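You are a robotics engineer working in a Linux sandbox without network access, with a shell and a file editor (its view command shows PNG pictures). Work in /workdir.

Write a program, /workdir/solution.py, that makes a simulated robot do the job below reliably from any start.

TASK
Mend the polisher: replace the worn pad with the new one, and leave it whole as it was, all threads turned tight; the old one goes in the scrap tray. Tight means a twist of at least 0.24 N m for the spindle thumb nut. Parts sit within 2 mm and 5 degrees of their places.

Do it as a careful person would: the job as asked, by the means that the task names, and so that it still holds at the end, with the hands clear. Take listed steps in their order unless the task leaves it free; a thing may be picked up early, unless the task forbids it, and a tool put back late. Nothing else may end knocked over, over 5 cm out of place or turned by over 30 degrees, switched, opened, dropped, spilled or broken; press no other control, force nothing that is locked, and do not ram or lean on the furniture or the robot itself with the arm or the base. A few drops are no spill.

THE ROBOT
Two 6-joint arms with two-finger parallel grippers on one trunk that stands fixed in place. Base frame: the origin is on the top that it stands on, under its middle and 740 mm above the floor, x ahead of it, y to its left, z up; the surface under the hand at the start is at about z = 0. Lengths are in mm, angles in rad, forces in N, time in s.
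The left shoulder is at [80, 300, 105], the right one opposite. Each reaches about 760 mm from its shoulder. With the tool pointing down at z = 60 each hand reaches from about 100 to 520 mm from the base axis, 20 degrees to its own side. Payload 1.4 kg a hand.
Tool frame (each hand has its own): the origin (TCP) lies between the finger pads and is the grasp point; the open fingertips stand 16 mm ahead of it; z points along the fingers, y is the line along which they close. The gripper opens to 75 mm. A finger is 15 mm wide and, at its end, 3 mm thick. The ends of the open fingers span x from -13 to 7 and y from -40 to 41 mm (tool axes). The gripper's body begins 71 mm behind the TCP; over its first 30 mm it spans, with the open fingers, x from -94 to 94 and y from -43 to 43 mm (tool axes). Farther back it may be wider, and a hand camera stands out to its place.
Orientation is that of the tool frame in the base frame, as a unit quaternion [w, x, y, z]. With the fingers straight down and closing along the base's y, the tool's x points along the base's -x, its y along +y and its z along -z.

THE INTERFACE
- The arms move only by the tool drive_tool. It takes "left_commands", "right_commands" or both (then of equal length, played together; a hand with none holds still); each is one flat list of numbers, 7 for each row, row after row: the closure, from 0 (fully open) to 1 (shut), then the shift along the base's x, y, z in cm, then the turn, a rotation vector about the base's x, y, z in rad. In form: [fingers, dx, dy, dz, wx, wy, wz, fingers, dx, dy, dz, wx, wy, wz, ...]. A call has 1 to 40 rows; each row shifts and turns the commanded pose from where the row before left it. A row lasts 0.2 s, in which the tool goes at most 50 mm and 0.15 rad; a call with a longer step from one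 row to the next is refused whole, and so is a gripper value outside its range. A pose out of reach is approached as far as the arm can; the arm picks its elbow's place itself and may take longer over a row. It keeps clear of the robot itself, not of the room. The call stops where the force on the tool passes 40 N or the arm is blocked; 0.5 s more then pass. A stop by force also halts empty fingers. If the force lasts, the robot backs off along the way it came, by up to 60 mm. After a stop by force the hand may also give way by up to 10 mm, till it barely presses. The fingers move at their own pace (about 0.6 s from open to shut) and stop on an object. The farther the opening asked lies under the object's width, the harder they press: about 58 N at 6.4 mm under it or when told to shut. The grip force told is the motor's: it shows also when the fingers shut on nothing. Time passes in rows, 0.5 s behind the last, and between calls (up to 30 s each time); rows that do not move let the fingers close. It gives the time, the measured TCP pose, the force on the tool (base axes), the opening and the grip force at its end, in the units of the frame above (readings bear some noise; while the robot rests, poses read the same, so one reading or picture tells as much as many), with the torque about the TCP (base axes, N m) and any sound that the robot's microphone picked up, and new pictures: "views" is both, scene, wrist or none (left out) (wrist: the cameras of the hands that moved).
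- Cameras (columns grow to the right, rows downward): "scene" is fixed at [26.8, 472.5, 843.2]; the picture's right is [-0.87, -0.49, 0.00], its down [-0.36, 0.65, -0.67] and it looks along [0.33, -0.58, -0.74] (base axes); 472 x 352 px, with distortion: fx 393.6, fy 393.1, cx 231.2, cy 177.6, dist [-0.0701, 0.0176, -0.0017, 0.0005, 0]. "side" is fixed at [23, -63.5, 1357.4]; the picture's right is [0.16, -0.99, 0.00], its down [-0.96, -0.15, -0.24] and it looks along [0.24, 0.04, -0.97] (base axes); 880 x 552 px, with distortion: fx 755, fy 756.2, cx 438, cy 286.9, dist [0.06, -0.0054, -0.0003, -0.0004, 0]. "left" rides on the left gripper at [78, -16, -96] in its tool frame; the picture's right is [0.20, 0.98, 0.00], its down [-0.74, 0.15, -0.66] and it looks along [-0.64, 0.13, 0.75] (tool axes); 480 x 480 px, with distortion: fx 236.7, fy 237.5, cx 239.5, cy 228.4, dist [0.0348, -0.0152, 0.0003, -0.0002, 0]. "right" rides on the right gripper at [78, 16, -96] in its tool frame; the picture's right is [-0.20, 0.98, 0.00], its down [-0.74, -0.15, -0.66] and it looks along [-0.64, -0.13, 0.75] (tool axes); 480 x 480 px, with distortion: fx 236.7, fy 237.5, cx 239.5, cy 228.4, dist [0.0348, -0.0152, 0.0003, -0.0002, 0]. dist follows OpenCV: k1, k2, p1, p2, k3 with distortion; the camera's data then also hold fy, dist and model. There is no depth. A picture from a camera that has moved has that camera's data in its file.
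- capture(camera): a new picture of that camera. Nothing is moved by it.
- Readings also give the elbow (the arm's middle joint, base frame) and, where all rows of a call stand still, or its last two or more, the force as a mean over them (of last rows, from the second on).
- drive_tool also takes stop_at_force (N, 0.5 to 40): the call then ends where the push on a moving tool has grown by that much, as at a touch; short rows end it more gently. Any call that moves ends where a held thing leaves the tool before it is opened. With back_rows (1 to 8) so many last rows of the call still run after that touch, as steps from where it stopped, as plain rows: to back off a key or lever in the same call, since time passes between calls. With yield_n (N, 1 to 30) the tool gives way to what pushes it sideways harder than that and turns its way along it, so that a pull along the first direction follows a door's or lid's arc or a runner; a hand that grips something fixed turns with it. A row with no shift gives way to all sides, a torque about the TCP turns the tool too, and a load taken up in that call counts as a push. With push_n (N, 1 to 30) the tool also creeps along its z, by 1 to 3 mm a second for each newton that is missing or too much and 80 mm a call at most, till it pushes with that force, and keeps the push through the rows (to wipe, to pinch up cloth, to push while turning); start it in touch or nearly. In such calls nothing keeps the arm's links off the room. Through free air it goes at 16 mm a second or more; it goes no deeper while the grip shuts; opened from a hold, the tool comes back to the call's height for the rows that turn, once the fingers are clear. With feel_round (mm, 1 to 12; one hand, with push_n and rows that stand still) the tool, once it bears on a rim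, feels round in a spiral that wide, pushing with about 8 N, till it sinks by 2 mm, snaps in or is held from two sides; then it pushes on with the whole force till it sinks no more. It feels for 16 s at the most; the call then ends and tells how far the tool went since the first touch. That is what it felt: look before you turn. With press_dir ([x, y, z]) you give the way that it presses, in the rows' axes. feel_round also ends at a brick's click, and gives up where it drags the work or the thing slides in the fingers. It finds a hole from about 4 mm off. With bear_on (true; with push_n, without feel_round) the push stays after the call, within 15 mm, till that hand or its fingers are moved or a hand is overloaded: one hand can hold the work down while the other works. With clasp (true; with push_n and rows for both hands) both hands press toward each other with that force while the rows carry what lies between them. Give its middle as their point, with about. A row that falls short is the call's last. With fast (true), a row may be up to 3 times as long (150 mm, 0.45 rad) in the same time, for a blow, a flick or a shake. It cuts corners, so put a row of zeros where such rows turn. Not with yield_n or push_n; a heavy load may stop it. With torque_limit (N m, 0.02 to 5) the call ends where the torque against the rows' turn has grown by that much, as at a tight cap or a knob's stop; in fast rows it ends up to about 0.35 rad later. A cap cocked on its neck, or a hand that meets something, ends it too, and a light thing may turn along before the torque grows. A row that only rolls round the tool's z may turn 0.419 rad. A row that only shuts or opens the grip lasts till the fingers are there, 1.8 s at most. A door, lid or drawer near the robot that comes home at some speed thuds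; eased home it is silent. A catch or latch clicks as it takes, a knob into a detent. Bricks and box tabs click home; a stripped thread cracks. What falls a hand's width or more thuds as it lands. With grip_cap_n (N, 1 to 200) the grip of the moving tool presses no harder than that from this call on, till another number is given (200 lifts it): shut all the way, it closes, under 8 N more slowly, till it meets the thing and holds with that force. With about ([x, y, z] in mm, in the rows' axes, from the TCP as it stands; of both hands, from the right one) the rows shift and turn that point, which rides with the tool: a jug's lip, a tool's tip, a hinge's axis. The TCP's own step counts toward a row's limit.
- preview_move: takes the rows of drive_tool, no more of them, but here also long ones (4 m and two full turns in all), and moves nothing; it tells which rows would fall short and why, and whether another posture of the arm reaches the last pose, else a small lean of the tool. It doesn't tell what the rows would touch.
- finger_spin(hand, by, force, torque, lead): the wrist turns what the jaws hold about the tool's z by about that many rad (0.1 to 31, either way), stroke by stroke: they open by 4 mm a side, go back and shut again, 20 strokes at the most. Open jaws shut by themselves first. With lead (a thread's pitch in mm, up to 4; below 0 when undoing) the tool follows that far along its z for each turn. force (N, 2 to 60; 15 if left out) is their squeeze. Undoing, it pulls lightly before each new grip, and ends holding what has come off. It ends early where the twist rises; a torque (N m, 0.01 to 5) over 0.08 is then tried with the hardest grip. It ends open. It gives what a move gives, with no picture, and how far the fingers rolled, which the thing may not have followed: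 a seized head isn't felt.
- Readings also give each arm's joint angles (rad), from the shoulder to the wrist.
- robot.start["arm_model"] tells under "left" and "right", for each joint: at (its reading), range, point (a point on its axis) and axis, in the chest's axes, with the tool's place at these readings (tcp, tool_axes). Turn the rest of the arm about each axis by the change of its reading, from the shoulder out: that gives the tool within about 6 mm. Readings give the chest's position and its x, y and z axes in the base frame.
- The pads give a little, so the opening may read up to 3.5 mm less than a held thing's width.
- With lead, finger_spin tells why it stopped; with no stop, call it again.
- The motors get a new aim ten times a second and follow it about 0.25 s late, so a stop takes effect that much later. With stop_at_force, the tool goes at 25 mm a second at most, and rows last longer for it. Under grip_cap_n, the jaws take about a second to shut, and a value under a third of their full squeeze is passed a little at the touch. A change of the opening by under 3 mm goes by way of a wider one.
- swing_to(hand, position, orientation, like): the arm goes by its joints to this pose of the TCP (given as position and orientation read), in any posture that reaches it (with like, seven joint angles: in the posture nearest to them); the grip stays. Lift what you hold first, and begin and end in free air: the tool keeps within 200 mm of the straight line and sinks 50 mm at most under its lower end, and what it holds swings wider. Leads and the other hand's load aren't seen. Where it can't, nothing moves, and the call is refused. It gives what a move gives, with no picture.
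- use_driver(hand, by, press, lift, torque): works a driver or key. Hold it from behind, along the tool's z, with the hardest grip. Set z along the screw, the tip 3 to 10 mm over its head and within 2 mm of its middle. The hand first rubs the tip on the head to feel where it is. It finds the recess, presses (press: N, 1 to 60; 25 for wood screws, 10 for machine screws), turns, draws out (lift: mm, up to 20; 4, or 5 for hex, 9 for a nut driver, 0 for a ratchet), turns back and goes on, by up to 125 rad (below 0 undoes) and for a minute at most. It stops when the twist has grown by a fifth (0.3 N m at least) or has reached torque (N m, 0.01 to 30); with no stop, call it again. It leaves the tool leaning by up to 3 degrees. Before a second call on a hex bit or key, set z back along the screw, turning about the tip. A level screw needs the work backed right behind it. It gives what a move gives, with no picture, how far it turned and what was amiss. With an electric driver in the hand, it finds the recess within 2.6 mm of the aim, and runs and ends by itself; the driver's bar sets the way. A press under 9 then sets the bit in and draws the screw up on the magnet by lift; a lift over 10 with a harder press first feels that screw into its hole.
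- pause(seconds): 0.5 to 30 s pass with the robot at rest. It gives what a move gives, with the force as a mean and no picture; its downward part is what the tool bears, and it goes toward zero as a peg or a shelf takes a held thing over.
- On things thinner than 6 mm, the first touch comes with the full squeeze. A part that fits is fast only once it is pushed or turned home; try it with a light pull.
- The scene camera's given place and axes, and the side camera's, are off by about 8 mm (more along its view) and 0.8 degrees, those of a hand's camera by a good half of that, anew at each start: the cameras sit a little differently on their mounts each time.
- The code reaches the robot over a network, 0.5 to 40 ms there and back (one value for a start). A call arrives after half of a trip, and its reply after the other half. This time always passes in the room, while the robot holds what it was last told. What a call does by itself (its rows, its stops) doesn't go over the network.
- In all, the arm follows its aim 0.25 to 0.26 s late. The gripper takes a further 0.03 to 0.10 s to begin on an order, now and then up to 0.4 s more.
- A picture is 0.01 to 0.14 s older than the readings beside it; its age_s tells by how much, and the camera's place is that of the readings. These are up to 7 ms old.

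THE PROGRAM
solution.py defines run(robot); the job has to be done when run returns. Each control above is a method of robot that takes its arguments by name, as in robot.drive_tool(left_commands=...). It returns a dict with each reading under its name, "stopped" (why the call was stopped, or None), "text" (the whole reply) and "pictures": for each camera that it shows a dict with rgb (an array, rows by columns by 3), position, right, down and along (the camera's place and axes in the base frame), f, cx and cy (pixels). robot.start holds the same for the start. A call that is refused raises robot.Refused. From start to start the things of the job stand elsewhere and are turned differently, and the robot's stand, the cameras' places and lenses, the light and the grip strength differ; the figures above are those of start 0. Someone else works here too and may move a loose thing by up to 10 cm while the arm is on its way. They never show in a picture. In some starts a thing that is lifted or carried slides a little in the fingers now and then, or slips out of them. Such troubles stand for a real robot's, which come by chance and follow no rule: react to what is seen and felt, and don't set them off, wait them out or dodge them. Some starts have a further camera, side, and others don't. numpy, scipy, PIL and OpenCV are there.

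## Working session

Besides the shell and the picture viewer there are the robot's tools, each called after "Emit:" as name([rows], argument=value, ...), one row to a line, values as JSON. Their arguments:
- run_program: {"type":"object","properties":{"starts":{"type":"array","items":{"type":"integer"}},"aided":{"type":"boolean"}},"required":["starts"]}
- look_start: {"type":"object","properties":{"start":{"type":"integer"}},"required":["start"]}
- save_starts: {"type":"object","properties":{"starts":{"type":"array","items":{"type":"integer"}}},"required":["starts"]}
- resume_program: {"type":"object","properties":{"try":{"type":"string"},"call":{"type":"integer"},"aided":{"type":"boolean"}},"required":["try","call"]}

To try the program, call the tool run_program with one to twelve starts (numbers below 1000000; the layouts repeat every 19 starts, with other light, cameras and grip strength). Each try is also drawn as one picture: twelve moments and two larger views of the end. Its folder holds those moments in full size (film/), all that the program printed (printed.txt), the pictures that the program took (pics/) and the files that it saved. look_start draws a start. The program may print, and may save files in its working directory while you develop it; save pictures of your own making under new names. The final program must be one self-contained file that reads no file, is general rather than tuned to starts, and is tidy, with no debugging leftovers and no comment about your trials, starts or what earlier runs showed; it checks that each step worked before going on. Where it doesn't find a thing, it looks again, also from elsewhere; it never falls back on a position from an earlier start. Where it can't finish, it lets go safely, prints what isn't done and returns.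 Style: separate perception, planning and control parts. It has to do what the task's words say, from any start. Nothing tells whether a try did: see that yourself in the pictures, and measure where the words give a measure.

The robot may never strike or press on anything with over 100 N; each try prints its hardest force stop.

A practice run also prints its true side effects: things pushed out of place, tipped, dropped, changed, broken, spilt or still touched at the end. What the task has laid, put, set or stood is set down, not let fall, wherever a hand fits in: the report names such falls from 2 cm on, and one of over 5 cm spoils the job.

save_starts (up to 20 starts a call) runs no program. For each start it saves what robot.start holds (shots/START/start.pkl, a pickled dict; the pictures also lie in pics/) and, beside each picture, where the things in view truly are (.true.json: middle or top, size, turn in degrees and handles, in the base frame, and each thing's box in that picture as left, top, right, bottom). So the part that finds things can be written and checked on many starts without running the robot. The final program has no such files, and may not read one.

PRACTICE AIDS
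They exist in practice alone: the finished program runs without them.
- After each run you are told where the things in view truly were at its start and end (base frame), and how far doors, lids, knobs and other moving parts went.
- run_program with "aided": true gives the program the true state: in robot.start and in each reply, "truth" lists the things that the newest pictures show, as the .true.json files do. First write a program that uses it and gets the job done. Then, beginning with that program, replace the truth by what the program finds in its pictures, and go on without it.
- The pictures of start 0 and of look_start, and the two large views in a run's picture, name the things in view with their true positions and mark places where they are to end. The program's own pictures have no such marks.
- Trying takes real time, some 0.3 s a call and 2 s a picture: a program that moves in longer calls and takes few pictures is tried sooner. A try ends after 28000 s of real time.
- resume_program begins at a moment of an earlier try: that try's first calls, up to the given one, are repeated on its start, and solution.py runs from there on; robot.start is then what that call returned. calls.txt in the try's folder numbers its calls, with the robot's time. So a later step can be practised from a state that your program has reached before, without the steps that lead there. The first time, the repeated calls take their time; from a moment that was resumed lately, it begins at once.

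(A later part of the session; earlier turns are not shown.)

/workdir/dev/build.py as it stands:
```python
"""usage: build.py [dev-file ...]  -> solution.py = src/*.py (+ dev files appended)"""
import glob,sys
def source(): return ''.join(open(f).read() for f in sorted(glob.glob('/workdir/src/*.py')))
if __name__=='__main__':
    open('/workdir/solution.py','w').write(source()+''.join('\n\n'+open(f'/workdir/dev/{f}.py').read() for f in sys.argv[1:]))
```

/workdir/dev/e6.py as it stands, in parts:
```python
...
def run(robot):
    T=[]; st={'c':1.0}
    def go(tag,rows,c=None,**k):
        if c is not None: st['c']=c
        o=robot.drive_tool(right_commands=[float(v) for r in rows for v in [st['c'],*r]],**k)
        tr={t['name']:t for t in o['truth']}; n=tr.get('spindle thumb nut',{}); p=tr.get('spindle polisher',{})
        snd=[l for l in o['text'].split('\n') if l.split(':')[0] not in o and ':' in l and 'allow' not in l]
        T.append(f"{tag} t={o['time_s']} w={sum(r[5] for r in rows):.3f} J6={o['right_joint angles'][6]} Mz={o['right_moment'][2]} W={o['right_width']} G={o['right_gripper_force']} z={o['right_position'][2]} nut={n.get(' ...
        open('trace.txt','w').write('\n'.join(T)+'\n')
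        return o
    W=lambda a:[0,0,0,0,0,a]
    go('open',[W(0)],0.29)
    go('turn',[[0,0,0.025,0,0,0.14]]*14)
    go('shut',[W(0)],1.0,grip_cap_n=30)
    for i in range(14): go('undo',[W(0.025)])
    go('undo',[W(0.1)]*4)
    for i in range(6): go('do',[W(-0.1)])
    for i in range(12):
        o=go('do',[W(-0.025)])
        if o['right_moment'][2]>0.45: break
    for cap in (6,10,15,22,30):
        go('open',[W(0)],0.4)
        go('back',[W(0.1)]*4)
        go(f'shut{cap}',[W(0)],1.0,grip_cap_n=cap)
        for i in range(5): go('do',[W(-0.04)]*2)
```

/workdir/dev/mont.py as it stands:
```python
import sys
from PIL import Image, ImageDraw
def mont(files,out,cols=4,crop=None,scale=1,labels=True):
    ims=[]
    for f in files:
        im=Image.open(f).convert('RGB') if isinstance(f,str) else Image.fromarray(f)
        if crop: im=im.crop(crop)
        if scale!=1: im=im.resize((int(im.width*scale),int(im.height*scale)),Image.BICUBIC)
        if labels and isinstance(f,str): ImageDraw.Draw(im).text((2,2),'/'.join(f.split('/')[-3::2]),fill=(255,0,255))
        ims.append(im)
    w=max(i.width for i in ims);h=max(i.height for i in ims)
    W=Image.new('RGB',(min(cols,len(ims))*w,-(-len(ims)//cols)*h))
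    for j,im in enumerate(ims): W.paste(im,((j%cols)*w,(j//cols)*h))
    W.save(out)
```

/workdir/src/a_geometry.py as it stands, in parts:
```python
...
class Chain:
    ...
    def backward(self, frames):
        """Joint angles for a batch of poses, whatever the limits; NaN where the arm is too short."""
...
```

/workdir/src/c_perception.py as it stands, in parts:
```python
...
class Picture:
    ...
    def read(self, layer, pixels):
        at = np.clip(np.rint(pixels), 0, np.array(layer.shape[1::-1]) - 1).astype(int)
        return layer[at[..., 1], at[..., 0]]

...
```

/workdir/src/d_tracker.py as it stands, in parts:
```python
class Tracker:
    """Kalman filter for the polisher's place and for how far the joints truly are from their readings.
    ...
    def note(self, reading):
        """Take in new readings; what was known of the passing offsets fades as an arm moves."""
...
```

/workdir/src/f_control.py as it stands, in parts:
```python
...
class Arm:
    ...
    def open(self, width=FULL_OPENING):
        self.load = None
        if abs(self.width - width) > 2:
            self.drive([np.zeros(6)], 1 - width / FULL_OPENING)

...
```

Emit:
resume_program(try="007_start1", call=23, aided=true)

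```text
start 1: the program ran to its end; ended at 112 s after 76 calls; force stops 0; side effects: sp nut is still touched; picture: runs/008_start1/film.png
truly, at the start (base frame, mm): spindle polisher middle [171.0, 17.0, 58.0], turned -91.0 degrees; new pad middle [143.0, -131.0, 21.0], turned -91.0 degrees; clamp flange middle [171.0, 17.0, 97.0], turned -91.0 degrees; spindle thumb nut middle [171.0, 17.0, 109.0], turned -91.0 degrees; worn pad middle [171.0, 17.0, 81.0], turned -91.0 degrees; scrap top [315.0, 160.0, 4.0], turned -90.0 degrees; red plug middle [230.0, -290.0, 7.0], turned 90.0 degrees; yellow plug middle [230.0, -355.0, 7.0], turned 90.0 degrees; scrap tray middle [315.0, 160.0, 15.0], turned -90.0 degrees; blue plug middle [230.0, -420.0, 7.0], turned 90.0 degrees; pad board middle [143.0, -131.0, 4.0], turned -91.0 degrees; polisher leaflet middle [497.0, -72.0, 303.0], turned -90.0 degrees; wiring chart middle [491.0, -520.0, 303.0], turned -90.0 degrees
truly, at the end (base frame, mm): spindle polisher middle [171.0, 17.0, 58.0], turned -91.0 degrees; new pad middle [143.0, -131.0, 21.0], turned -91.0 degrees; clamp flange middle [171.0, 17.0, 97.0], turned -92.0 degrees; spindle thumb nut middle [171.0, 17.0, 109.0], turned -106.0 degrees; worn pad middle [171.0, 17.0, 81.0], turned -91.0 degrees; scrap top [315.0, 160.0, 4.0], turned -90.0 degrees; pad board middle [143.0, -131.0, 4.0], turned -91.0 degrees; scrap tray middle [315.0, 160.0, 15.0], turned -90.0 degrees; red plug middle [230.0, -290.0, 7.0], turned 90.0 degrees; polisher leaflet middle [497.0, -72.0, 303.0], turned -90.0 degrees; yellow plug middle [230.0, -355.0, 7.0], turned 90.0 degrees
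```

```bash
cd /workdir; cat runs/008_start1/trace.txt | cut -c1-170; cat runs/008_start1/printed.txt
```

```text
open t=35.8 w=0.000 J6=1.922 Mz=-0.01 W=53.0 G=0.0 z=122.4 nut=-91.0 [171.0, 17.0, 109.0] pol=-91.0  []
turn t=39.1 w=1.960 J6=0.037 Mz=-0.01 W=53.0 G=0.1 z=124.3 nut=-91.0 [171.0, 17.0, 109.0] pol=-91.0  []
shut t=40.7 w=0.000 J6=0.04 Mz=-0.02 W=30.6 G=27.3 z=123.8 nut=-91.0 [171.0, 17.0, 109.0] pol=-91.0  []
undo t=41.4 w=0.025 J6=0.031 Mz=-0.18 W=30.6 G=27.1 z=123.7 nut=-91.0 [171.0, 17.0, 109.0] pol=-91.0  []
undo t=42.2 w=0.025 J6=0.014 Mz=-0.11 W=30.6 G=27.3 z=124.0 nut=-90.0 [171.0, 17.0, 109.0] pol=-91.0  []
undo t=42.9 w=0.025 J6=-0.014 Mz=-0.11 W=30.6 G=27.8 z=124.2 nut=-88.0 [171.0, 17.0, 109.0] pol=-91.0  []
undo t=43.7 w=0.025 J6=-0.037 Mz=-0.12 W=30.6 G=27.3 z=124.1 nut=-87.0 [171.0, 17.0, 109.0] pol=-91.0  []
undo t=44.4 w=0.025 J6=-0.056 Mz=-0.2 W=30.4 G=27.8 z=124.2 nut=-86.0 [171.0, 17.0, 109.0] pol=-91.0  []
undo t=45.2 w=0.025 J6=-0.084 Mz=-0.1 W=30.4 G=27.4 z=124.2 nut=-84.0 [171.0, 17.0, 109.0] pol=-91.0  []
undo t=45.9 w=0.025 J6=-0.11 Mz=-0.1 W=30.4 G=27.3 z=124.1 nut=-83.0 [171.0, 17.0, 109.0] pol=-91.0  []
undo t=46.9 w=0.025 J6=-0.133 Mz=-0.17 W=30.4 G=28.3 z=124.0 nut=-81.0 [171.0, 17.0, 109.0] pol=-91.0  []
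undo t=47.6 w=0.025 J6=-0.154 Mz=-0.08 W=30.4 G=27.3 z=124.3 nut=-80.0 [171.0, 17.0, 109.0] pol=-91.0  []
undo t=48.4 w=0.025 J6=-0.178 Mz=-0.09 W=30.4 G=27.7 z=124.0 nut=-79.0 [171.0, 17.0, 109.0] pol=-91.0  []
undo t=49.1 w=0.025 J6=-0.201 Mz=-0.06 W=30.4 G=27.1 z=124.2 nut=-77.0 [171.0, 17.0, 109.0] pol=-91.0  []
undo t=49.9 w=0.025 J6=-0.222 Mz=-0.03 W=30.4 G=27.6 z=124.3 nut=-76.0 [171.0, 17.0, 109.0] pol=-91.0  []
undo t=50.6 w=0.025 J6=-0.248 Mz=-0.1 W=30.4 G=27.0 z=124.1 nut=-75.0 [171.0, 17.0, 109.0] pol=-91.0  []
undo t=51.3 w=0.025 J6=-0.272 Mz=-0.11 W=30.4 G=26.9 z=124.2 nut=-73.0 [171.0, 17.0, 109.0] pol=-91.0  []
undo t=52.7 w=0.400 J6=-0.646 Mz=-0.06 W=30.4 G=27.2 z=124.1 nut=-50.0 [171.0, 17.0, 109.0] pol=-91.0  []
do t=53.4 w=-0.100 J6=-0.572 Mz=0.06 W=30.4 G=27.1 z=124.4 nut=-55.0 [171.0, 17.0, 109.0] pol=-91.0  []
do t=54.3 w=-0.100 J6=-0.48 Mz=0.09 W=30.4 G=26.9 z=123.8 nut=-60.0 [171.0, 17.0, 109.0] pol=-91.0  []
do t=55.0 w=-0.100 J6=-0.391 Mz=0.11 W=30.4 G=27.0 z=124.0 nut=-66.0 [171.0, 17.0, 109.0] pol=-91.0  []
do t=55.8 w=-0.100 J6=-0.3 Mz=0.06 W=30.4 G=26.7 z=123.9 nut=-72.0 [171.0, 17.0, 109.0] pol=-91.0  []
do t=56.5 w=-0.100 J6=-0.208 Mz=0.14 W=30.4 G=27.1 z=124.1 nut=-78.0 [171.0, 17.0, 109.0] pol=-91.0  []
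do t=57.3 w=-0.100 J6=-0.12 Mz=0.14 W=30.4 G=26.6 z=124.0 nut=-83.0 [171.0, 17.0, 109.0] pol=-91.0  []
do t=58.0 w=-0.025 J6=-0.094 Mz=0.13 W=30.4 G=26.6 z=123.9 nut=-85.0 [171.0, 17.0, 109.0] pol=-91.0  []
do t=58.8 w=-0.025 J6=-0.077 Mz=0.15 W=30.4 G=26.4 z=123.7 nut=-86.0 [171.0, 17.0, 109.0] pol=-91.0  []
do t=59.5 w=-0.025 J6=-0.058 Mz=0.19 W=30.4 G=26.6 z=123.8 nut=-87.0 [171.0, 17.0, 109.0] pol=-91.0  []
do t=60.2 w=-0.025 J6=-0.035 Mz=0.19 W=30.4 G=26.6 z=123.9 nut=-88.0 [171.0, 17.0, 109.0] pol=-91.0  []
do t=61.0 w=-0.025 J6=-0.016 Mz=0.17 W=30.4 G=26.9 z=123.9 nut=-90.0 [171.0, 17.0, 109.0] pol=-91.0  []
do t=61.7 w=-0.025 J6=0.012 Mz=0.16 W=30.4 G=26.3 z=123.7 nut=-91.0 [171.0, 17.0, 109.0] pol=-91.0  []
do t=62.5 w=-0.025 J6=0.03 Mz=0.24 W=30.4 G=26.8 z=123.7 nut=-93.0 [171.0, 17.0, 109.0] pol=-91.0  []
do t=63.2 w=-0.025 J6=0.051 Mz=0.19 W=30.4 G=26.3 z=123.7 nut=-94.0 [171.0, 17.0, 109.0] pol=-91.0  []
do t=64.0 w=-0.025 J6=0.07 Mz=0.18 W=30.4 G=26.1 z=123.7 nut=-95.0 [171.0, 17.0, 109.0] pol=-91.0  []
do t=64.7 w=-0.025 J6=0.096 Mz=0.24 W=30.4 G=26.6 z=123.8 nut=-97.0 [171.0, 17.0, 109.0] pol=-91.0  []
do t=65.5 w=-0.025 J6=0.11 Mz=0.25 W=30.4 G=26.6 z=123.6 nut=-98.0 [171.0, 17.0, 109.0] pol=-91.0  []
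do t=66.2 w=-0.025 J6=0.133 Mz=0.39 W=30.4 G=26.3 z=123.6 nut=-99.0 [171.0, 17.0, 109.0] pol=-91.0  []
open t=67.6 w=0.000 J6=0.133 Mz=-0.05 W=45.4 G=0.0 z=123.6 nut=-99.0 [171.0, 17.0, 109.0] pol=-91.0  []
back t=68.9 w=0.400 J6=-0.194 Mz=-0.03 W=45.4 G=0.1 z=123.9 nut=-99.0 [171.0, 17.0, 109.0] pol=-91.0  []
shut6 t=70.5 w=0.000 J6=-0.195 Mz=-0.05 W=31.6 G=5.8 z=123.5 nut=-99.0 [171.0, 17.0, 109.0] pol=-91.0  []
do t=71.4 w=-0.080 J6=-0.138 Mz=0.11 W=31.6 G=5.8 z=123.3 nut=-99.0 [171.0, 17.0, 109.0] pol=-91.0  []
do t=72.4 w=-0.080 J6=-0.065 Mz=0.11 W=31.5 G=5.0 z=123.4 nut=-99.0 [171.0, 17.0, 109.0] pol=-91.0  []
do t=73.9 w=-0.080 J6=0.016 Mz=-0.02 W=30.9 G=5.0 z=123.4 nut=-99.0 [171.0, 17.0, 109.0] pol=-91.0  []
do t=74.9 w=-0.080 J6=0.08 Mz=0.07 W=30.8 G=3.5 z=123.5 nut=-99.0 [171.0, 17.0, 109.0] pol=-91.0  []
do t=75.8 w=-0.080 J6=0.152 Mz=0.15 W=31.3 G=5.2 z=123.4 nut=-99.0 [171.0, 17.0, 109.0] pol=-91.0  []
open t=76.8 w=0.000 J6=0.166 Mz=0.04 W=45.2 G=0.0 z=123.4 nut=-99.0 [171.0, 17.0, 109.0] pol=-91.0  []
back t=78.1 w=0.400 J6=-0.197 Mz=-0.01 W=45.2 G=0.0 z=123.3 nut=-99.0 [171.0, 17.0, 109.0] pol=-91.0  []
shut10 t=79.9 w=0.000 J6=-0.194 Mz=0.0 W=31.3 G=12.1 z=123.5 nut=-99.0 [171.0, 17.0, 109.0] pol=-91.0  []
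do t=80.9 w=-0.080 J6=-0.148 Mz=0.3 W=31.3 G=12.4 z=123.7 nut=-99.0 [171.0, 17.0, 109.0] pol=-91.0  []
do t=81.9 w=-0.080 J6=-0.077 Mz=0.14 W=31.3 G=11.1 z=123.5 nut=-99.0 [171.0, 17.0, 109.0] pol=-91.0  []
do t=82.8 w=-0.080 J6=0.005 Mz=0.09 W=30.9 G=10.3 z=123.6 nut=-99.0 [171.0, 17.0, 109.0] pol=-91.0  []
do t=83.8 w=-0.080 J6=0.075 Mz=0.13 W=30.6 G=8.9 z=123.6 nut=-99.0 [171.0, 17.0, 109.0] pol=-91.0  []
do t=84.7 w=-0.080 J6=0.141 Mz=0.23 W=30.8 G=10.2 z=123.2 nut=-99.0 [171.0, 17.0, 109.0] pol=-91.0  []
open t=85.6 w=0.000 J6=0.162 Mz=0.06 W=44.9 G=0.2 z=123.3 nut=-99.0 [171.0, 17.0, 109.0] pol=-91.0  []
back t=87.0 w=0.400 J6=-0.192 Mz=-0.04 W=44.9 G=0.2 z=123.2 nut=-99.0 [171.0, 17.0, 109.0] pol=-91.0  []
shut15 t=88.7 w=0.000 J6=-0.197 Mz=-0.05 W=31.3 G=13.0 z=123.1 nut=-99.0 [171.0, 17.0, 109.0] pol=-91.0  []
do t=89.7 w=-0.080 J6=-0.148 Mz=0.2 W=31.3 G=13.7 z=123.1 nut=-99.0 [171.0, 17.0, 109.0] pol=-91.0  []
do t=90.6 w=-0.080 J6=-0.073 Mz=0.21 W=31.1 G=12.5 z=123.0 nut=-99.0 [171.0, 17.0, 109.0] pol=-91.0  []
do t=91.6 w=-0.080 J6=0.009 Mz=0.18 W=30.9 G=11.7 z=122.9 nut=-100.0 [171.0, 17.0, 109.0] pol=-91.0  []
do t=92.5 w=-0.080 J6=0.077 Mz=0.16 W=30.6 G=9.9 z=123.2 nut=-100.0 [171.0, 17.0, 109.0] pol=-91.0  []
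do t=93.5 w=-0.080 J6=0.138 Mz=0.28 W=30.8 G=10.7 z=123.1 nut=-100.0 [171.0, 17.0, 109.0] pol=-91.0  []
open t=94.4 w=0.000 J6=0.161 Mz=0.05 W=44.7 G=0.1 z=123.2 nut=-100.0 [171.0, 17.0, 109.0] pol=-91.0  []
back t=95.8 w=0.400 J6=-0.197 Mz=-0.05 W=44.7 G=0.1 z=124.4 nut=-100.0 [171.0, 17.0, 109.0] pol=-91.0  []
shut22 t=97.3 w=0.000 J6=-0.194 Mz=0.02 W=31.1 G=18.6 z=124.4 nut=-100.0 [171.0, 17.0, 109.0] pol=-91.0  []
do t=98.3 w=-0.080 J6=-0.162 Mz=0.24 W=31.1 G=18.7 z=124.0 nut=-100.0 [171.0, 17.0, 109.0] pol=-91.0  []
do t=99.3 w=-0.080 J6=-0.077 Mz=0.28 W=30.9 G=18.4 z=124.0 nut=-100.0 [171.0, 17.0, 109.0] pol=-91.0  []
do t=100.8 w=-0.080 J6=0.005 Mz=0.17 W=30.6 G=18.4 z=124.1 nut=-100.0 [171.0, 17.0, 109.0] pol=-91.0  []
do t=102.3 w=-0.080 J6=0.07 Mz=0.24 W=30.4 G=19.5 z=124.0 nut=-100.0 [171.0, 17.0, 109.0] pol=-91.0  []
do t=103.2 w=-0.080 J6=0.127 Mz=0.37 W=30.3 G=18.7 z=123.9 nut=-102.0 [171.0, 17.0, 109.0] pol=-91.0  []
open t=104.2 w=0.000 J6=0.161 Mz=0.03 W=45.2 G=0.1 z=123.9 nut=-102.0 [171.0, 17.0, 109.0] pol=-91.0  []
back t=105.5 w=0.400 J6=-0.194 Mz=-0.06 W=45.2 G=0.1 z=124.5 nut=-102.0 [171.0, 17.0, 109.0] pol=-91.0  []
shut30 t=106.7 w=0.000 J6=-0.192 Mz=-0.09 W=30.9 G=29.2 z=124.3 nut=-102.0 [171.0, 17.0, 109.0] pol=-91.0  []
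do t=107.6 w=-0.080 J6=-0.169 Mz=0.33 W=30.9 G=29.0 z=123.8 nut=-103.0 [171.0, 17.0, 109.0] pol=-91.0  []
do t=108.6 w=-0.080 J6=-0.103 Mz=0.41 W=30.9 G=29.4 z=123.7 nut=-105.0 [171.0, 17.0, 109.0] pol=-91.0  []
do t=109.6 w=-0.080 J6=-0.017 Mz=0.28 W=30.9 G=29.2 z=124.2 nut=-106.0 [171.0, 17.0, 109.0] pol=-91.0  []
do t=110.6 w=-0.080 J6=0.059 Mz=0.29 W=30.8 G=28.1 z=123.8 nut=-106.0 [171.0, 17.0, 109.0] pol=-91.0  []
do t=111.5 w=-0.080 J6=0.138 Mz=0.17 W=30.3 G=26.3 z=123.8 nut=-106.0 [171.0, 17.0, 109.0] pol=-91.0  []
```

```bash
cd /workdir; tail -2 runs/008_start1/calls.txt; python - <<'E'
s=open('dev/e6.py').read()
i=s.index("    go('open',[W(0)],0.29)")
s=s[:i]+'''    for cap in (42,200,200):
        go('open',[W(0)],0.4)
        go('back',[W(0.1)]*7)
        go(f'shut{cap}',[W(0)],1.0,grip_cap_n=cap)
        for i in range(3): go('wait',[W(0)])
        for i in range(12 if cap>100 else 8): go('do',[W(-0.03)]*2)
    go('open',[W(0)],0.4)
    go('shut',[W(0)],1.0)
    for i in range(14): go('undo',[W(0.03)]*2)
    o=go('lim',[W(-0.06)]*20,torque_limit=0.3)
    T.append(o['text'])
    for i in range(3): go('wait',[W(0)])
'''
open('dev/e7.py','w').write(s)
E
cp dev/e7.py solution.py
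```

```text
98 110.6 s drive_tool
99 111.5 s drive_tool
```

Emit:
resume_program(try="008_start1", call=99, aided=true)

```text
start 1: the program ran to its end; ended at 182 s after 70 calls; force stops 0; side effects: sp nut is still touched; picture: runs/009_start1/film.png
truly, at the start (base frame, mm): spindle polisher middle [171.0, 17.0, 58.0], turned -91.0 degrees; new pad middle [143.0, -131.0, 21.0], turned -91.0 degrees; clamp flange middle [171.0, 17.0, 97.0], turned -91.0 degrees; spindle thumb nut middle [171.0, 17.0, 109.0], turned -91.0 degrees; worn pad middle [171.0, 17.0, 81.0], turned -91.0 degrees; scrap top [315.0, 160.0, 4.0], turned -90.0 degrees; red plug middle [230.0, -290.0, 7.0], turned 90.0 degrees; yellow plug middle [230.0, -355.0, 7.0], turned 90.0 degrees; scrap tray middle [315.0, 160.0, 15.0], turned -90.0 degrees; blue plug middle [230.0, -420.0, 7.0], turned 90.0 degrees; pad board middle [143.0, -131.0, 4.0], turned -91.0 degrees; polisher leaflet middle [497.0, -72.0, 303.0], turned -90.0 degrees; wiring chart middle [491.0, -520.0, 303.0], turned -90.0 degrees
truly, at the end (base frame, mm): spindle polisher middle [171.0, 17.0, 58.0], turned -91.0 degrees; new pad middle [143.0, -131.0, 21.0], turned -91.0 degrees; clamp flange middle [171.0, 17.0, 97.0], turned -92.0 degrees; spindle thumb nut middle [171.0, 17.0, 109.0], turned -101.0 degrees; worn pad middle [171.0, 17.0, 81.0], turned -92.0 degrees; scrap top [315.0, 160.0, 4.0], turned -90.0 degrees; pad board middle [143.0, -131.0, 4.0], turned -91.0 degrees; scrap tray middle [315.0, 160.0, 15.0], turned -90.0 degrees; red plug middle [230.0, -290.0, 7.0], turned 90.0 degrees; polisher leaflet middle [497.0, -72.0, 303.0], turned -90.0 degrees; yellow plug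 middle [230.0, -355.0, 7.0], turned 90.0 degrees
```

```bash
cd /workdir; cat runs/009_start1/trace.txt | cut -c1-150 | grep -v '^left\|^chest\|^right_[opfe]'; cat runs/009_start1/printed.txt
```

```text
open t=112.4 w=0.000 J6=0.161 Mz=0.01 W=45.2 G=0.1 z=123.6 nut=-106.0 [171.0, 17.0, 109.0] pol=-91.0  []
back t=114.4 w=0.700 J6=-0.471 Mz=-0.01 W=45.2 G=0.0 z=122.0 nut=-106.0 [171.0, 17.0, 109.0] pol=-91.0  []
shut42 t=115.5 w=0.000 J6=-0.468 Mz=-0.03 W=30.8 G=40.0 z=122.4 nut=-106.0 [171.0, 17.0, 109.0] pol=-91.0  []
wait t=116.3 w=0.000 J6=-0.468 Mz=0.01 W=30.8 G=39.3 z=122.4 nut=-106.0 [171.0, 17.0, 109.0] pol=-91.0  []
wait t=117.0 w=0.000 J6=-0.468 Mz=0.02 W=30.8 G=39.4 z=122.4 nut=-106.0 [171.0, 17.0, 109.0] pol=-91.0  []
wait t=117.8 w=0.000 J6=-0.468 Mz=0.01 W=30.8 G=39.9 z=122.4 nut=-106.0 [171.0, 17.0, 109.0] pol=-91.0  []
do t=118.7 w=-0.060 J6=-0.463 Mz=0.36 W=30.8 G=39.4 z=122.5 nut=-106.0 [171.0, 17.0, 109.0] pol=-91.0  []
do t=119.8 w=-0.060 J6=-0.419 Mz=0.44 W=30.8 G=39.8 z=122.5 nut=-108.0 [171.0, 17.0, 109.0] pol=-91.0  []
do t=120.7 w=-0.060 J6=-0.36 Mz=0.48 W=30.4 G=38.3 z=122.4 nut=-108.0 [171.0, 17.0, 109.0] pol=-91.0  []
do t=121.7 w=-0.060 J6=-0.295 Mz=0.37 W=30.3 G=36.4 z=122.5 nut=-109.0 [171.0, 17.0, 109.0] pol=-91.0  []
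do t=122.6 w=-0.060 J6=-0.257 Mz=0.5 W=30.1 G=36.0 z=122.4 nut=-109.0 [171.0, 17.0, 109.0] pol=-91.0  []
do t=123.5 w=-0.060 J6=-0.208 Mz=0.57 W=29.9 G=35.4 z=122.4 nut=-110.0 [171.0, 17.0, 109.0] pol=-91.0  []
do t=124.5 w=-0.060 J6=-0.162 Mz=0.69 W=30.1 G=36.4 z=122.6 nut=-113.0 [171.0, 17.0, 109.0] pol=-91.0  []
do t=125.5 w=-0.060 J6=-0.112 Mz=0.75 W=30.3 G=36.3 z=122.6 nut=-115.0 [171.0, 17.0, 109.0] pol=-91.0  []
open t=126.5 w=0.000 J6=-0.044 Mz=0.04 W=45.2 G=0.0 z=122.5 nut=-115.0 [171.0, 17.0, 109.0] pol=-91.0  []
back t=128.4 w=0.700 J6=-0.679 Mz=-0.07 W=45.2 G=0.1 z=123.1 nut=-115.0 [171.0, 17.0, 109.0] pol=-91.0  []
shut200 t=129.4 w=0.000 J6=-0.675 Mz=-0.08 W=30.3 G=50.4 z=123.0 nut=-115.0 [171.0, 17.0, 109.0] pol=-91.0  []
wait t=130.1 w=0.000 J6=-0.675 Mz=0.07 W=30.3 G=49.3 z=123.0 nut=-115.0 [171.0, 17.0, 109.0] pol=-91.0  []
wait t=130.9 w=0.000 J6=-0.675 Mz=0.03 W=30.3 G=49.3 z=123.0 nut=-115.0 [171.0, 17.0, 109.0] pol=-91.0  []
wait t=131.6 w=0.000 J6=-0.675 Mz=-0.02 W=30.3 G=49.6 z=123.0 nut=-115.0 [171.0, 17.0, 109.0] pol=-91.0  []
do t=132.6 w=-0.060 J6=-0.665 Mz=0.52 W=30.3 G=49.6 z=123.2 nut=-115.0 [171.0, 17.0, 109.0] pol=-91.0  []
do t=133.5 w=-0.060 J6=-0.635 Mz=0.62 W=30.3 G=50.3 z=123.1 nut=-115.0 [171.0, 17.0, 109.0] pol=-91.0  []
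do t=134.4 w=-0.060 J6=-0.593 Mz=0.7 W=30.3 G=50.2 z=122.9 nut=-116.0 [171.0, 17.0, 109.0] pol=-91.0  []
do t=135.4 w=-0.060 J6=-0.541 Mz=0.81 W=30.3 G=49.6 z=122.8 nut=-118.0 [171.0, 17.0, 109.0] pol=-91.0  []
do t=136.3 w=-0.060 J6=-0.497 Mz=0.9 W=30.3 G=49.9 z=122.8 nut=-120.0 [171.0, 17.0, 109.0] pol=-91.0  []
do t=137.3 w=-0.060 J6=-0.443 Mz=0.88 W=30.3 G=49.8 z=122.6 nut=-121.0 [171.0, 17.0, 109.0] pol=-91.0  []
do t=138.2 w=-0.060 J6=-0.396 Mz=0.92 W=30.4 G=50.0 z=122.6 nut=-122.0 [171.0, 17.0, 109.0] pol=-91.0  []
do t=139.2 w=-0.060 J6=-0.335 Mz=1.04 W=30.8 G=49.8 z=122.8 nut=-123.0 [171.0, 17.0, 109.0] pol=-91.0  []
do t=140.2 w=-0.060 J6=-0.269 Mz=0.83 W=30.8 G=50.0 z=122.8 nut=-123.0 [171.0, 17.0, 109.0] pol=-91.0  []
do t=141.2 w=-0.060 J6=-0.206 Mz=0.71 W=30.8 G=49.8 z=122.4 nut=-123.0 [171.0, 17.0, 109.0] pol=-91.0  []
do t=142.1 w=-0.060 J6=-0.138 Mz=0.63 W=30.4 G=50.3 z=122.4 nut=-124.0 [171.0, 17.0, 109.0] pol=-91.0  []
do t=143.1 w=-0.060 J6=-0.072 Mz=0.48 W=30.3 G=50.6 z=122.5 nut=-124.0 [171.0, 17.0, 109.0] pol=-91.0  []
open t=144.0 w=0.000 J6=-0.019 Mz=0.06 W=45.2 G=0.1 z=123.7 nut=-124.0 [171.0, 17.0, 109.0] pol=-91.0  []
back t=146.0 w=0.700 J6=-0.654 Mz=-0.05 W=45.2 G=0.0 z=122.7 nut=-124.0 [171.0, 17.0, 109.0] pol=-91.0  []
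shut200 t=146.9 w=0.000 J6=-0.654 Mz=0.01 W=30.8 G=49.7 z=122.4 nut=-124.0 [171.0, 17.0, 109.0] pol=-91.0  []
wait t=147.7 w=0.000 J6=-0.654 Mz=-0.05 W=30.8 G=50.2 z=122.3 nut=-124.0 [171.0, 17.0, 109.0] pol=-91.0  []
wait t=148.4 w=0.000 J6=-0.654 Mz=-0.01 W=30.8 G=50.0 z=122.3 nut=-124.0 [171.0, 17.0, 109.0] pol=-91.0  []
wait t=149.2 w=0.000 J6=-0.654 Mz=-0.01 W=30.8 G=50.3 z=122.3 nut=-124.0 [171.0, 17.0, 109.0] pol=-91.0  []
do t=150.1 w=-0.060 J6=-0.634 Mz=0.19 W=30.8 G=49.6 z=122.5 nut=-125.0 [171.0, 17.0, 109.0] pol=-91.0  []
do t=151.1 w=-0.060 J6=-0.621 Mz=0.67 W=30.8 G=50.3 z=122.7 nut=-125.0 [171.0, 17.0, 109.0] pol=-91.0  []
do t=152.0 w=-0.060 J6=-0.548 Mz=0.49 W=30.4 G=50.0 z=122.4 nut=-125.0 [171.0, 17.0, 109.0] pol=-91.0  []
do t=152.9 w=-0.060 J6=-0.494 Mz=0.46 W=30.1 G=50.0 z=122.2 nut=-125.0 [171.0, 17.0, 109.0] pol=-91.0  []
do t=153.9 w=-0.060 J6=-0.456 Mz=0.81 W=29.9 G=49.8 z=122.0 nut=-125.0 [171.0, 17.0, 109.0] pol=-91.0  []
do t=154.8 w=-0.060 J6=-0.422 Mz=0.92 W=30.1 G=50.2 z=122.6 nut=-125.0 [171.0, 17.0, 109.0] pol=-91.0  []
do t=155.8 w=-0.060 J6=-0.387 Mz=1.07 W=30.3 G=50.5 z=122.5 nut=-126.0 [171.0, 17.0, 109.0] pol=-91.0  []
do t=156.7 w=-0.060 J6=-0.325 Mz=1.02 W=30.4 G=50.3 z=122.4 nut=-126.0 [171.0, 17.0, 109.0] pol=-91.0  []
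do t=157.7 w=-0.060 J6=-0.257 Mz=0.89 W=30.8 G=50.6 z=122.2 nut=-126.0 [171.0, 17.0, 109.0] pol=-91.0  []
do t=158.6 w=-0.060 J6=-0.194 Mz=0.84 W=30.8 G=49.9 z=122.1 nut=-127.0 [171.0, 17.0, 109.0] pol=-91.0  []
do t=159.6 w=-0.060 J6=-0.126 Mz=0.67 W=30.8 G=50.2 z=122.3 nut=-127.0 [171.0, 17.0, 109.0] pol=-91.0  []
do t=160.5 w=-0.060 J6=-0.066 Mz=0.62 W=30.4 G=50.1 z=122.3 nut=-127.0 [171.0, 17.0, 109.0] pol=-91.0  []
open t=161.4 w=0.000 J6=-0.003 Mz=0.04 W=45.6 G=0.0 z=122.4 nut=-127.0 [171.0, 17.0, 109.0] pol=-91.0  []
shut t=162.4 w=0.000 J6=0.0 Mz=0.15 W=30.3 G=50.3 z=122.4 nut=-127.0 [171.0, 17.0, 109.0] pol=-91.0  []
undo t=163.3 w=0.060 J6=-0.005 Mz=-0.34 W=30.3 G=49.8 z=122.5 nut=-127.0 [171.0, 17.0, 109.0] pol=-91.0  []
undo t=164.3 w=0.060 J6=-0.012 Mz=-0.71 W=30.3 G=49.9 z=122.2 nut=-127.0 [171.0, 17.0, 109.0] pol=-91.0  []
undo t=165.2 w=0.060 J6=-0.045 Mz=-0.92 W=30.3 G=50.0 z=122.1 nut=-126.0 [171.0, 17.0, 109.0] pol=-91.0  []
undo t=166.2 w=0.060 J6=-0.11 Mz=-0.91 W=30.3 G=50.0 z=122.3 nut=-122.0 [171.0, 17.0, 109.0] pol=-91.0  []
undo t=167.1 w=0.060 J6=-0.173 Mz=-0.8 W=30.3 G=50.1 z=122.2 nut=-118.0 [171.0, 17.0, 109.0] pol=-91.0  []
undo t=168.1 w=0.060 J6=-0.243 Mz=-0.66 W=30.3 G=50.1 z=122.2 nut=-114.0 [171.0, 17.0, 109.0] pol=-91.0  []
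undo t=169.0 w=0.060 J6=-0.34 Mz=-0.29 W=30.3 G=50.2 z=122.4 nut=-108.0 [171.0, 17.0, 109.0] pol=-91.0  []
undo t=170.0 w=0.060 J6=-0.401 Mz=-0.15 W=30.3 G=50.5 z=122.4 nut=-104.0 [171.0, 17.0, 109.0] pol=-91.0  []
undo t=170.9 w=0.060 J6=-0.457 Mz=-0.2 W=30.3 G=50.2 z=122.5 nut=-100.0 [171.0, 17.0, 109.0] pol=-91.0  []
undo t=171.9 w=0.060 J6=-0.517 Mz=-0.17 W=30.3 G=49.8 z=122.5 nut=-97.0 [171.0, 17.0, 109.0] pol=-91.0  []
undo t=172.8 w=0.060 J6=-0.574 Mz=-0.16 W=30.3 G=50.2 z=122.5 nut=-93.0 [171.0, 17.0, 109.0] pol=-91.0  []
undo t=173.8 w=0.060 J6=-0.63 Mz=-0.17 W=30.3 G=50.2 z=122.6 nut=-90.0 [171.0, 17.0, 109.0] pol=-91.0  []
undo t=174.7 w=0.060 J6=-0.693 Mz=-0.15 W=30.3 G=50.2 z=122.6 nut=-86.0 [171.0, 17.0, 109.0] pol=-91.0  []
undo t=175.7 w=0.060 J6=-0.75 Mz=-0.16 W=30.3 G=49.6 z=122.6 nut=-82.0 [171.0, 17.0, 109.0] pol=-91.0  []
lim t=179.4 w=-1.200 J6=-0.436 Mz=-0.04 W=30.3 G=49.9 z=122.4 nut=-101.0 [171.0, 17.0, 109.0] pol=-91.0 stopped in row 8 (right hand): the torque grew
time_s: 179.4
right_moment: [0.08, -0.21, -0.04]
right_width: 30.3
right_gripper_force: 49.9
right_joint angles: [1.274, 0.344, 0.0, 1.421, 1.304, 1.532, -0.436]
right joints allow a turn about the tool's z of: [2.618, -1.571]
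stopped in row 8 (right hand): the torque grew by the amount asked; the commanded pose is now the measured one
wait t=180.1 w=0.000 J6=-0.436 Mz=-0.1 W=30.3 G=49.8 z=122.4 nut=-101.0 [171.0, 17.0, 109.0] pol=-91.0  []
wait t=180.8 w=0.000 J6=-0.436 Mz=-0.04 W=30.3 G=50.0 z=122.4 nut=-101.0 [171.0, 17.0, 109.0] pol=-91.0  []
wait t=181.6 w=0.000 J6=-0.436 Mz=-0.09 W=30.3 G=50.0 z=122.4 nut=-101.0 [171.0, 17.0, 109.0] pol=-91.0  []
```

```bash
cd /workdir
python - <<'E'
import sys,pickle; sys.path.insert(0,'dev')
import build; exec(build.source())
np.set_printoptions(precision=2,suppress=True)
L=pickle.load(open('runs/007_start10/log.pkl','rb'))
tr=Tracker(L[0][2]); ch=tr.chains['left']; print(ch.home)
for i in (22,24,25,28):
    tr.note(L[i][2]); print(tr.angles['left'], ch.backward(np.array([tr.read['left']])))
L=pickle.load(open('runs/006_start1/log.pkl','rb'))
ims=[o['pictures']['right']['rgb'] for t,_,o in L if 'right' in o.get('pictures',{})]
print([t for t,_,o in L if 'right' in o.get('pictures',{})])
from mont import mont
mont(ims[-8:],'/tmp/m.png',cols=4,scale=0.8)
E
```

```text
[0.01 0.45 1.32 1.4  1.57 0.01]
[ 0.8   0.01  1.74  1.38  1.58 -1.76] [[0.8  0.01 1.74 1.38 1.58 4.53]]
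[ 0.82  0.01  1.83  1.29  1.59 -1.76] [[0.82 0.   1.83 1.29 1.59 4.52]]
[ 0.82  0.01  1.83  1.31  1.59 -2.05] [[0.82 0.01 1.83 1.31 1.59 4.23]]
[ 0.83  0.01  1.84  1.31  1.6  -2.05] [[0.83 0.01 1.84 1.31 1.6  4.23]]
['nutup', 'nutcarry', 'nutlow', 'nuttouch', 'nutdown', 'nutfar', 'flange', 'flange_low', 'flange_grip', 'flange_up', 'fl_low', 'fl_touch', 'fl_down', 'fl_far', 'pad', 'pad_low', 'pad_grip', 'pad_up', 'pad_carry', 'pad_low', 'pad_touch', 'pad_down', 'bare', 'bare2', 'new0', 'new1']
```

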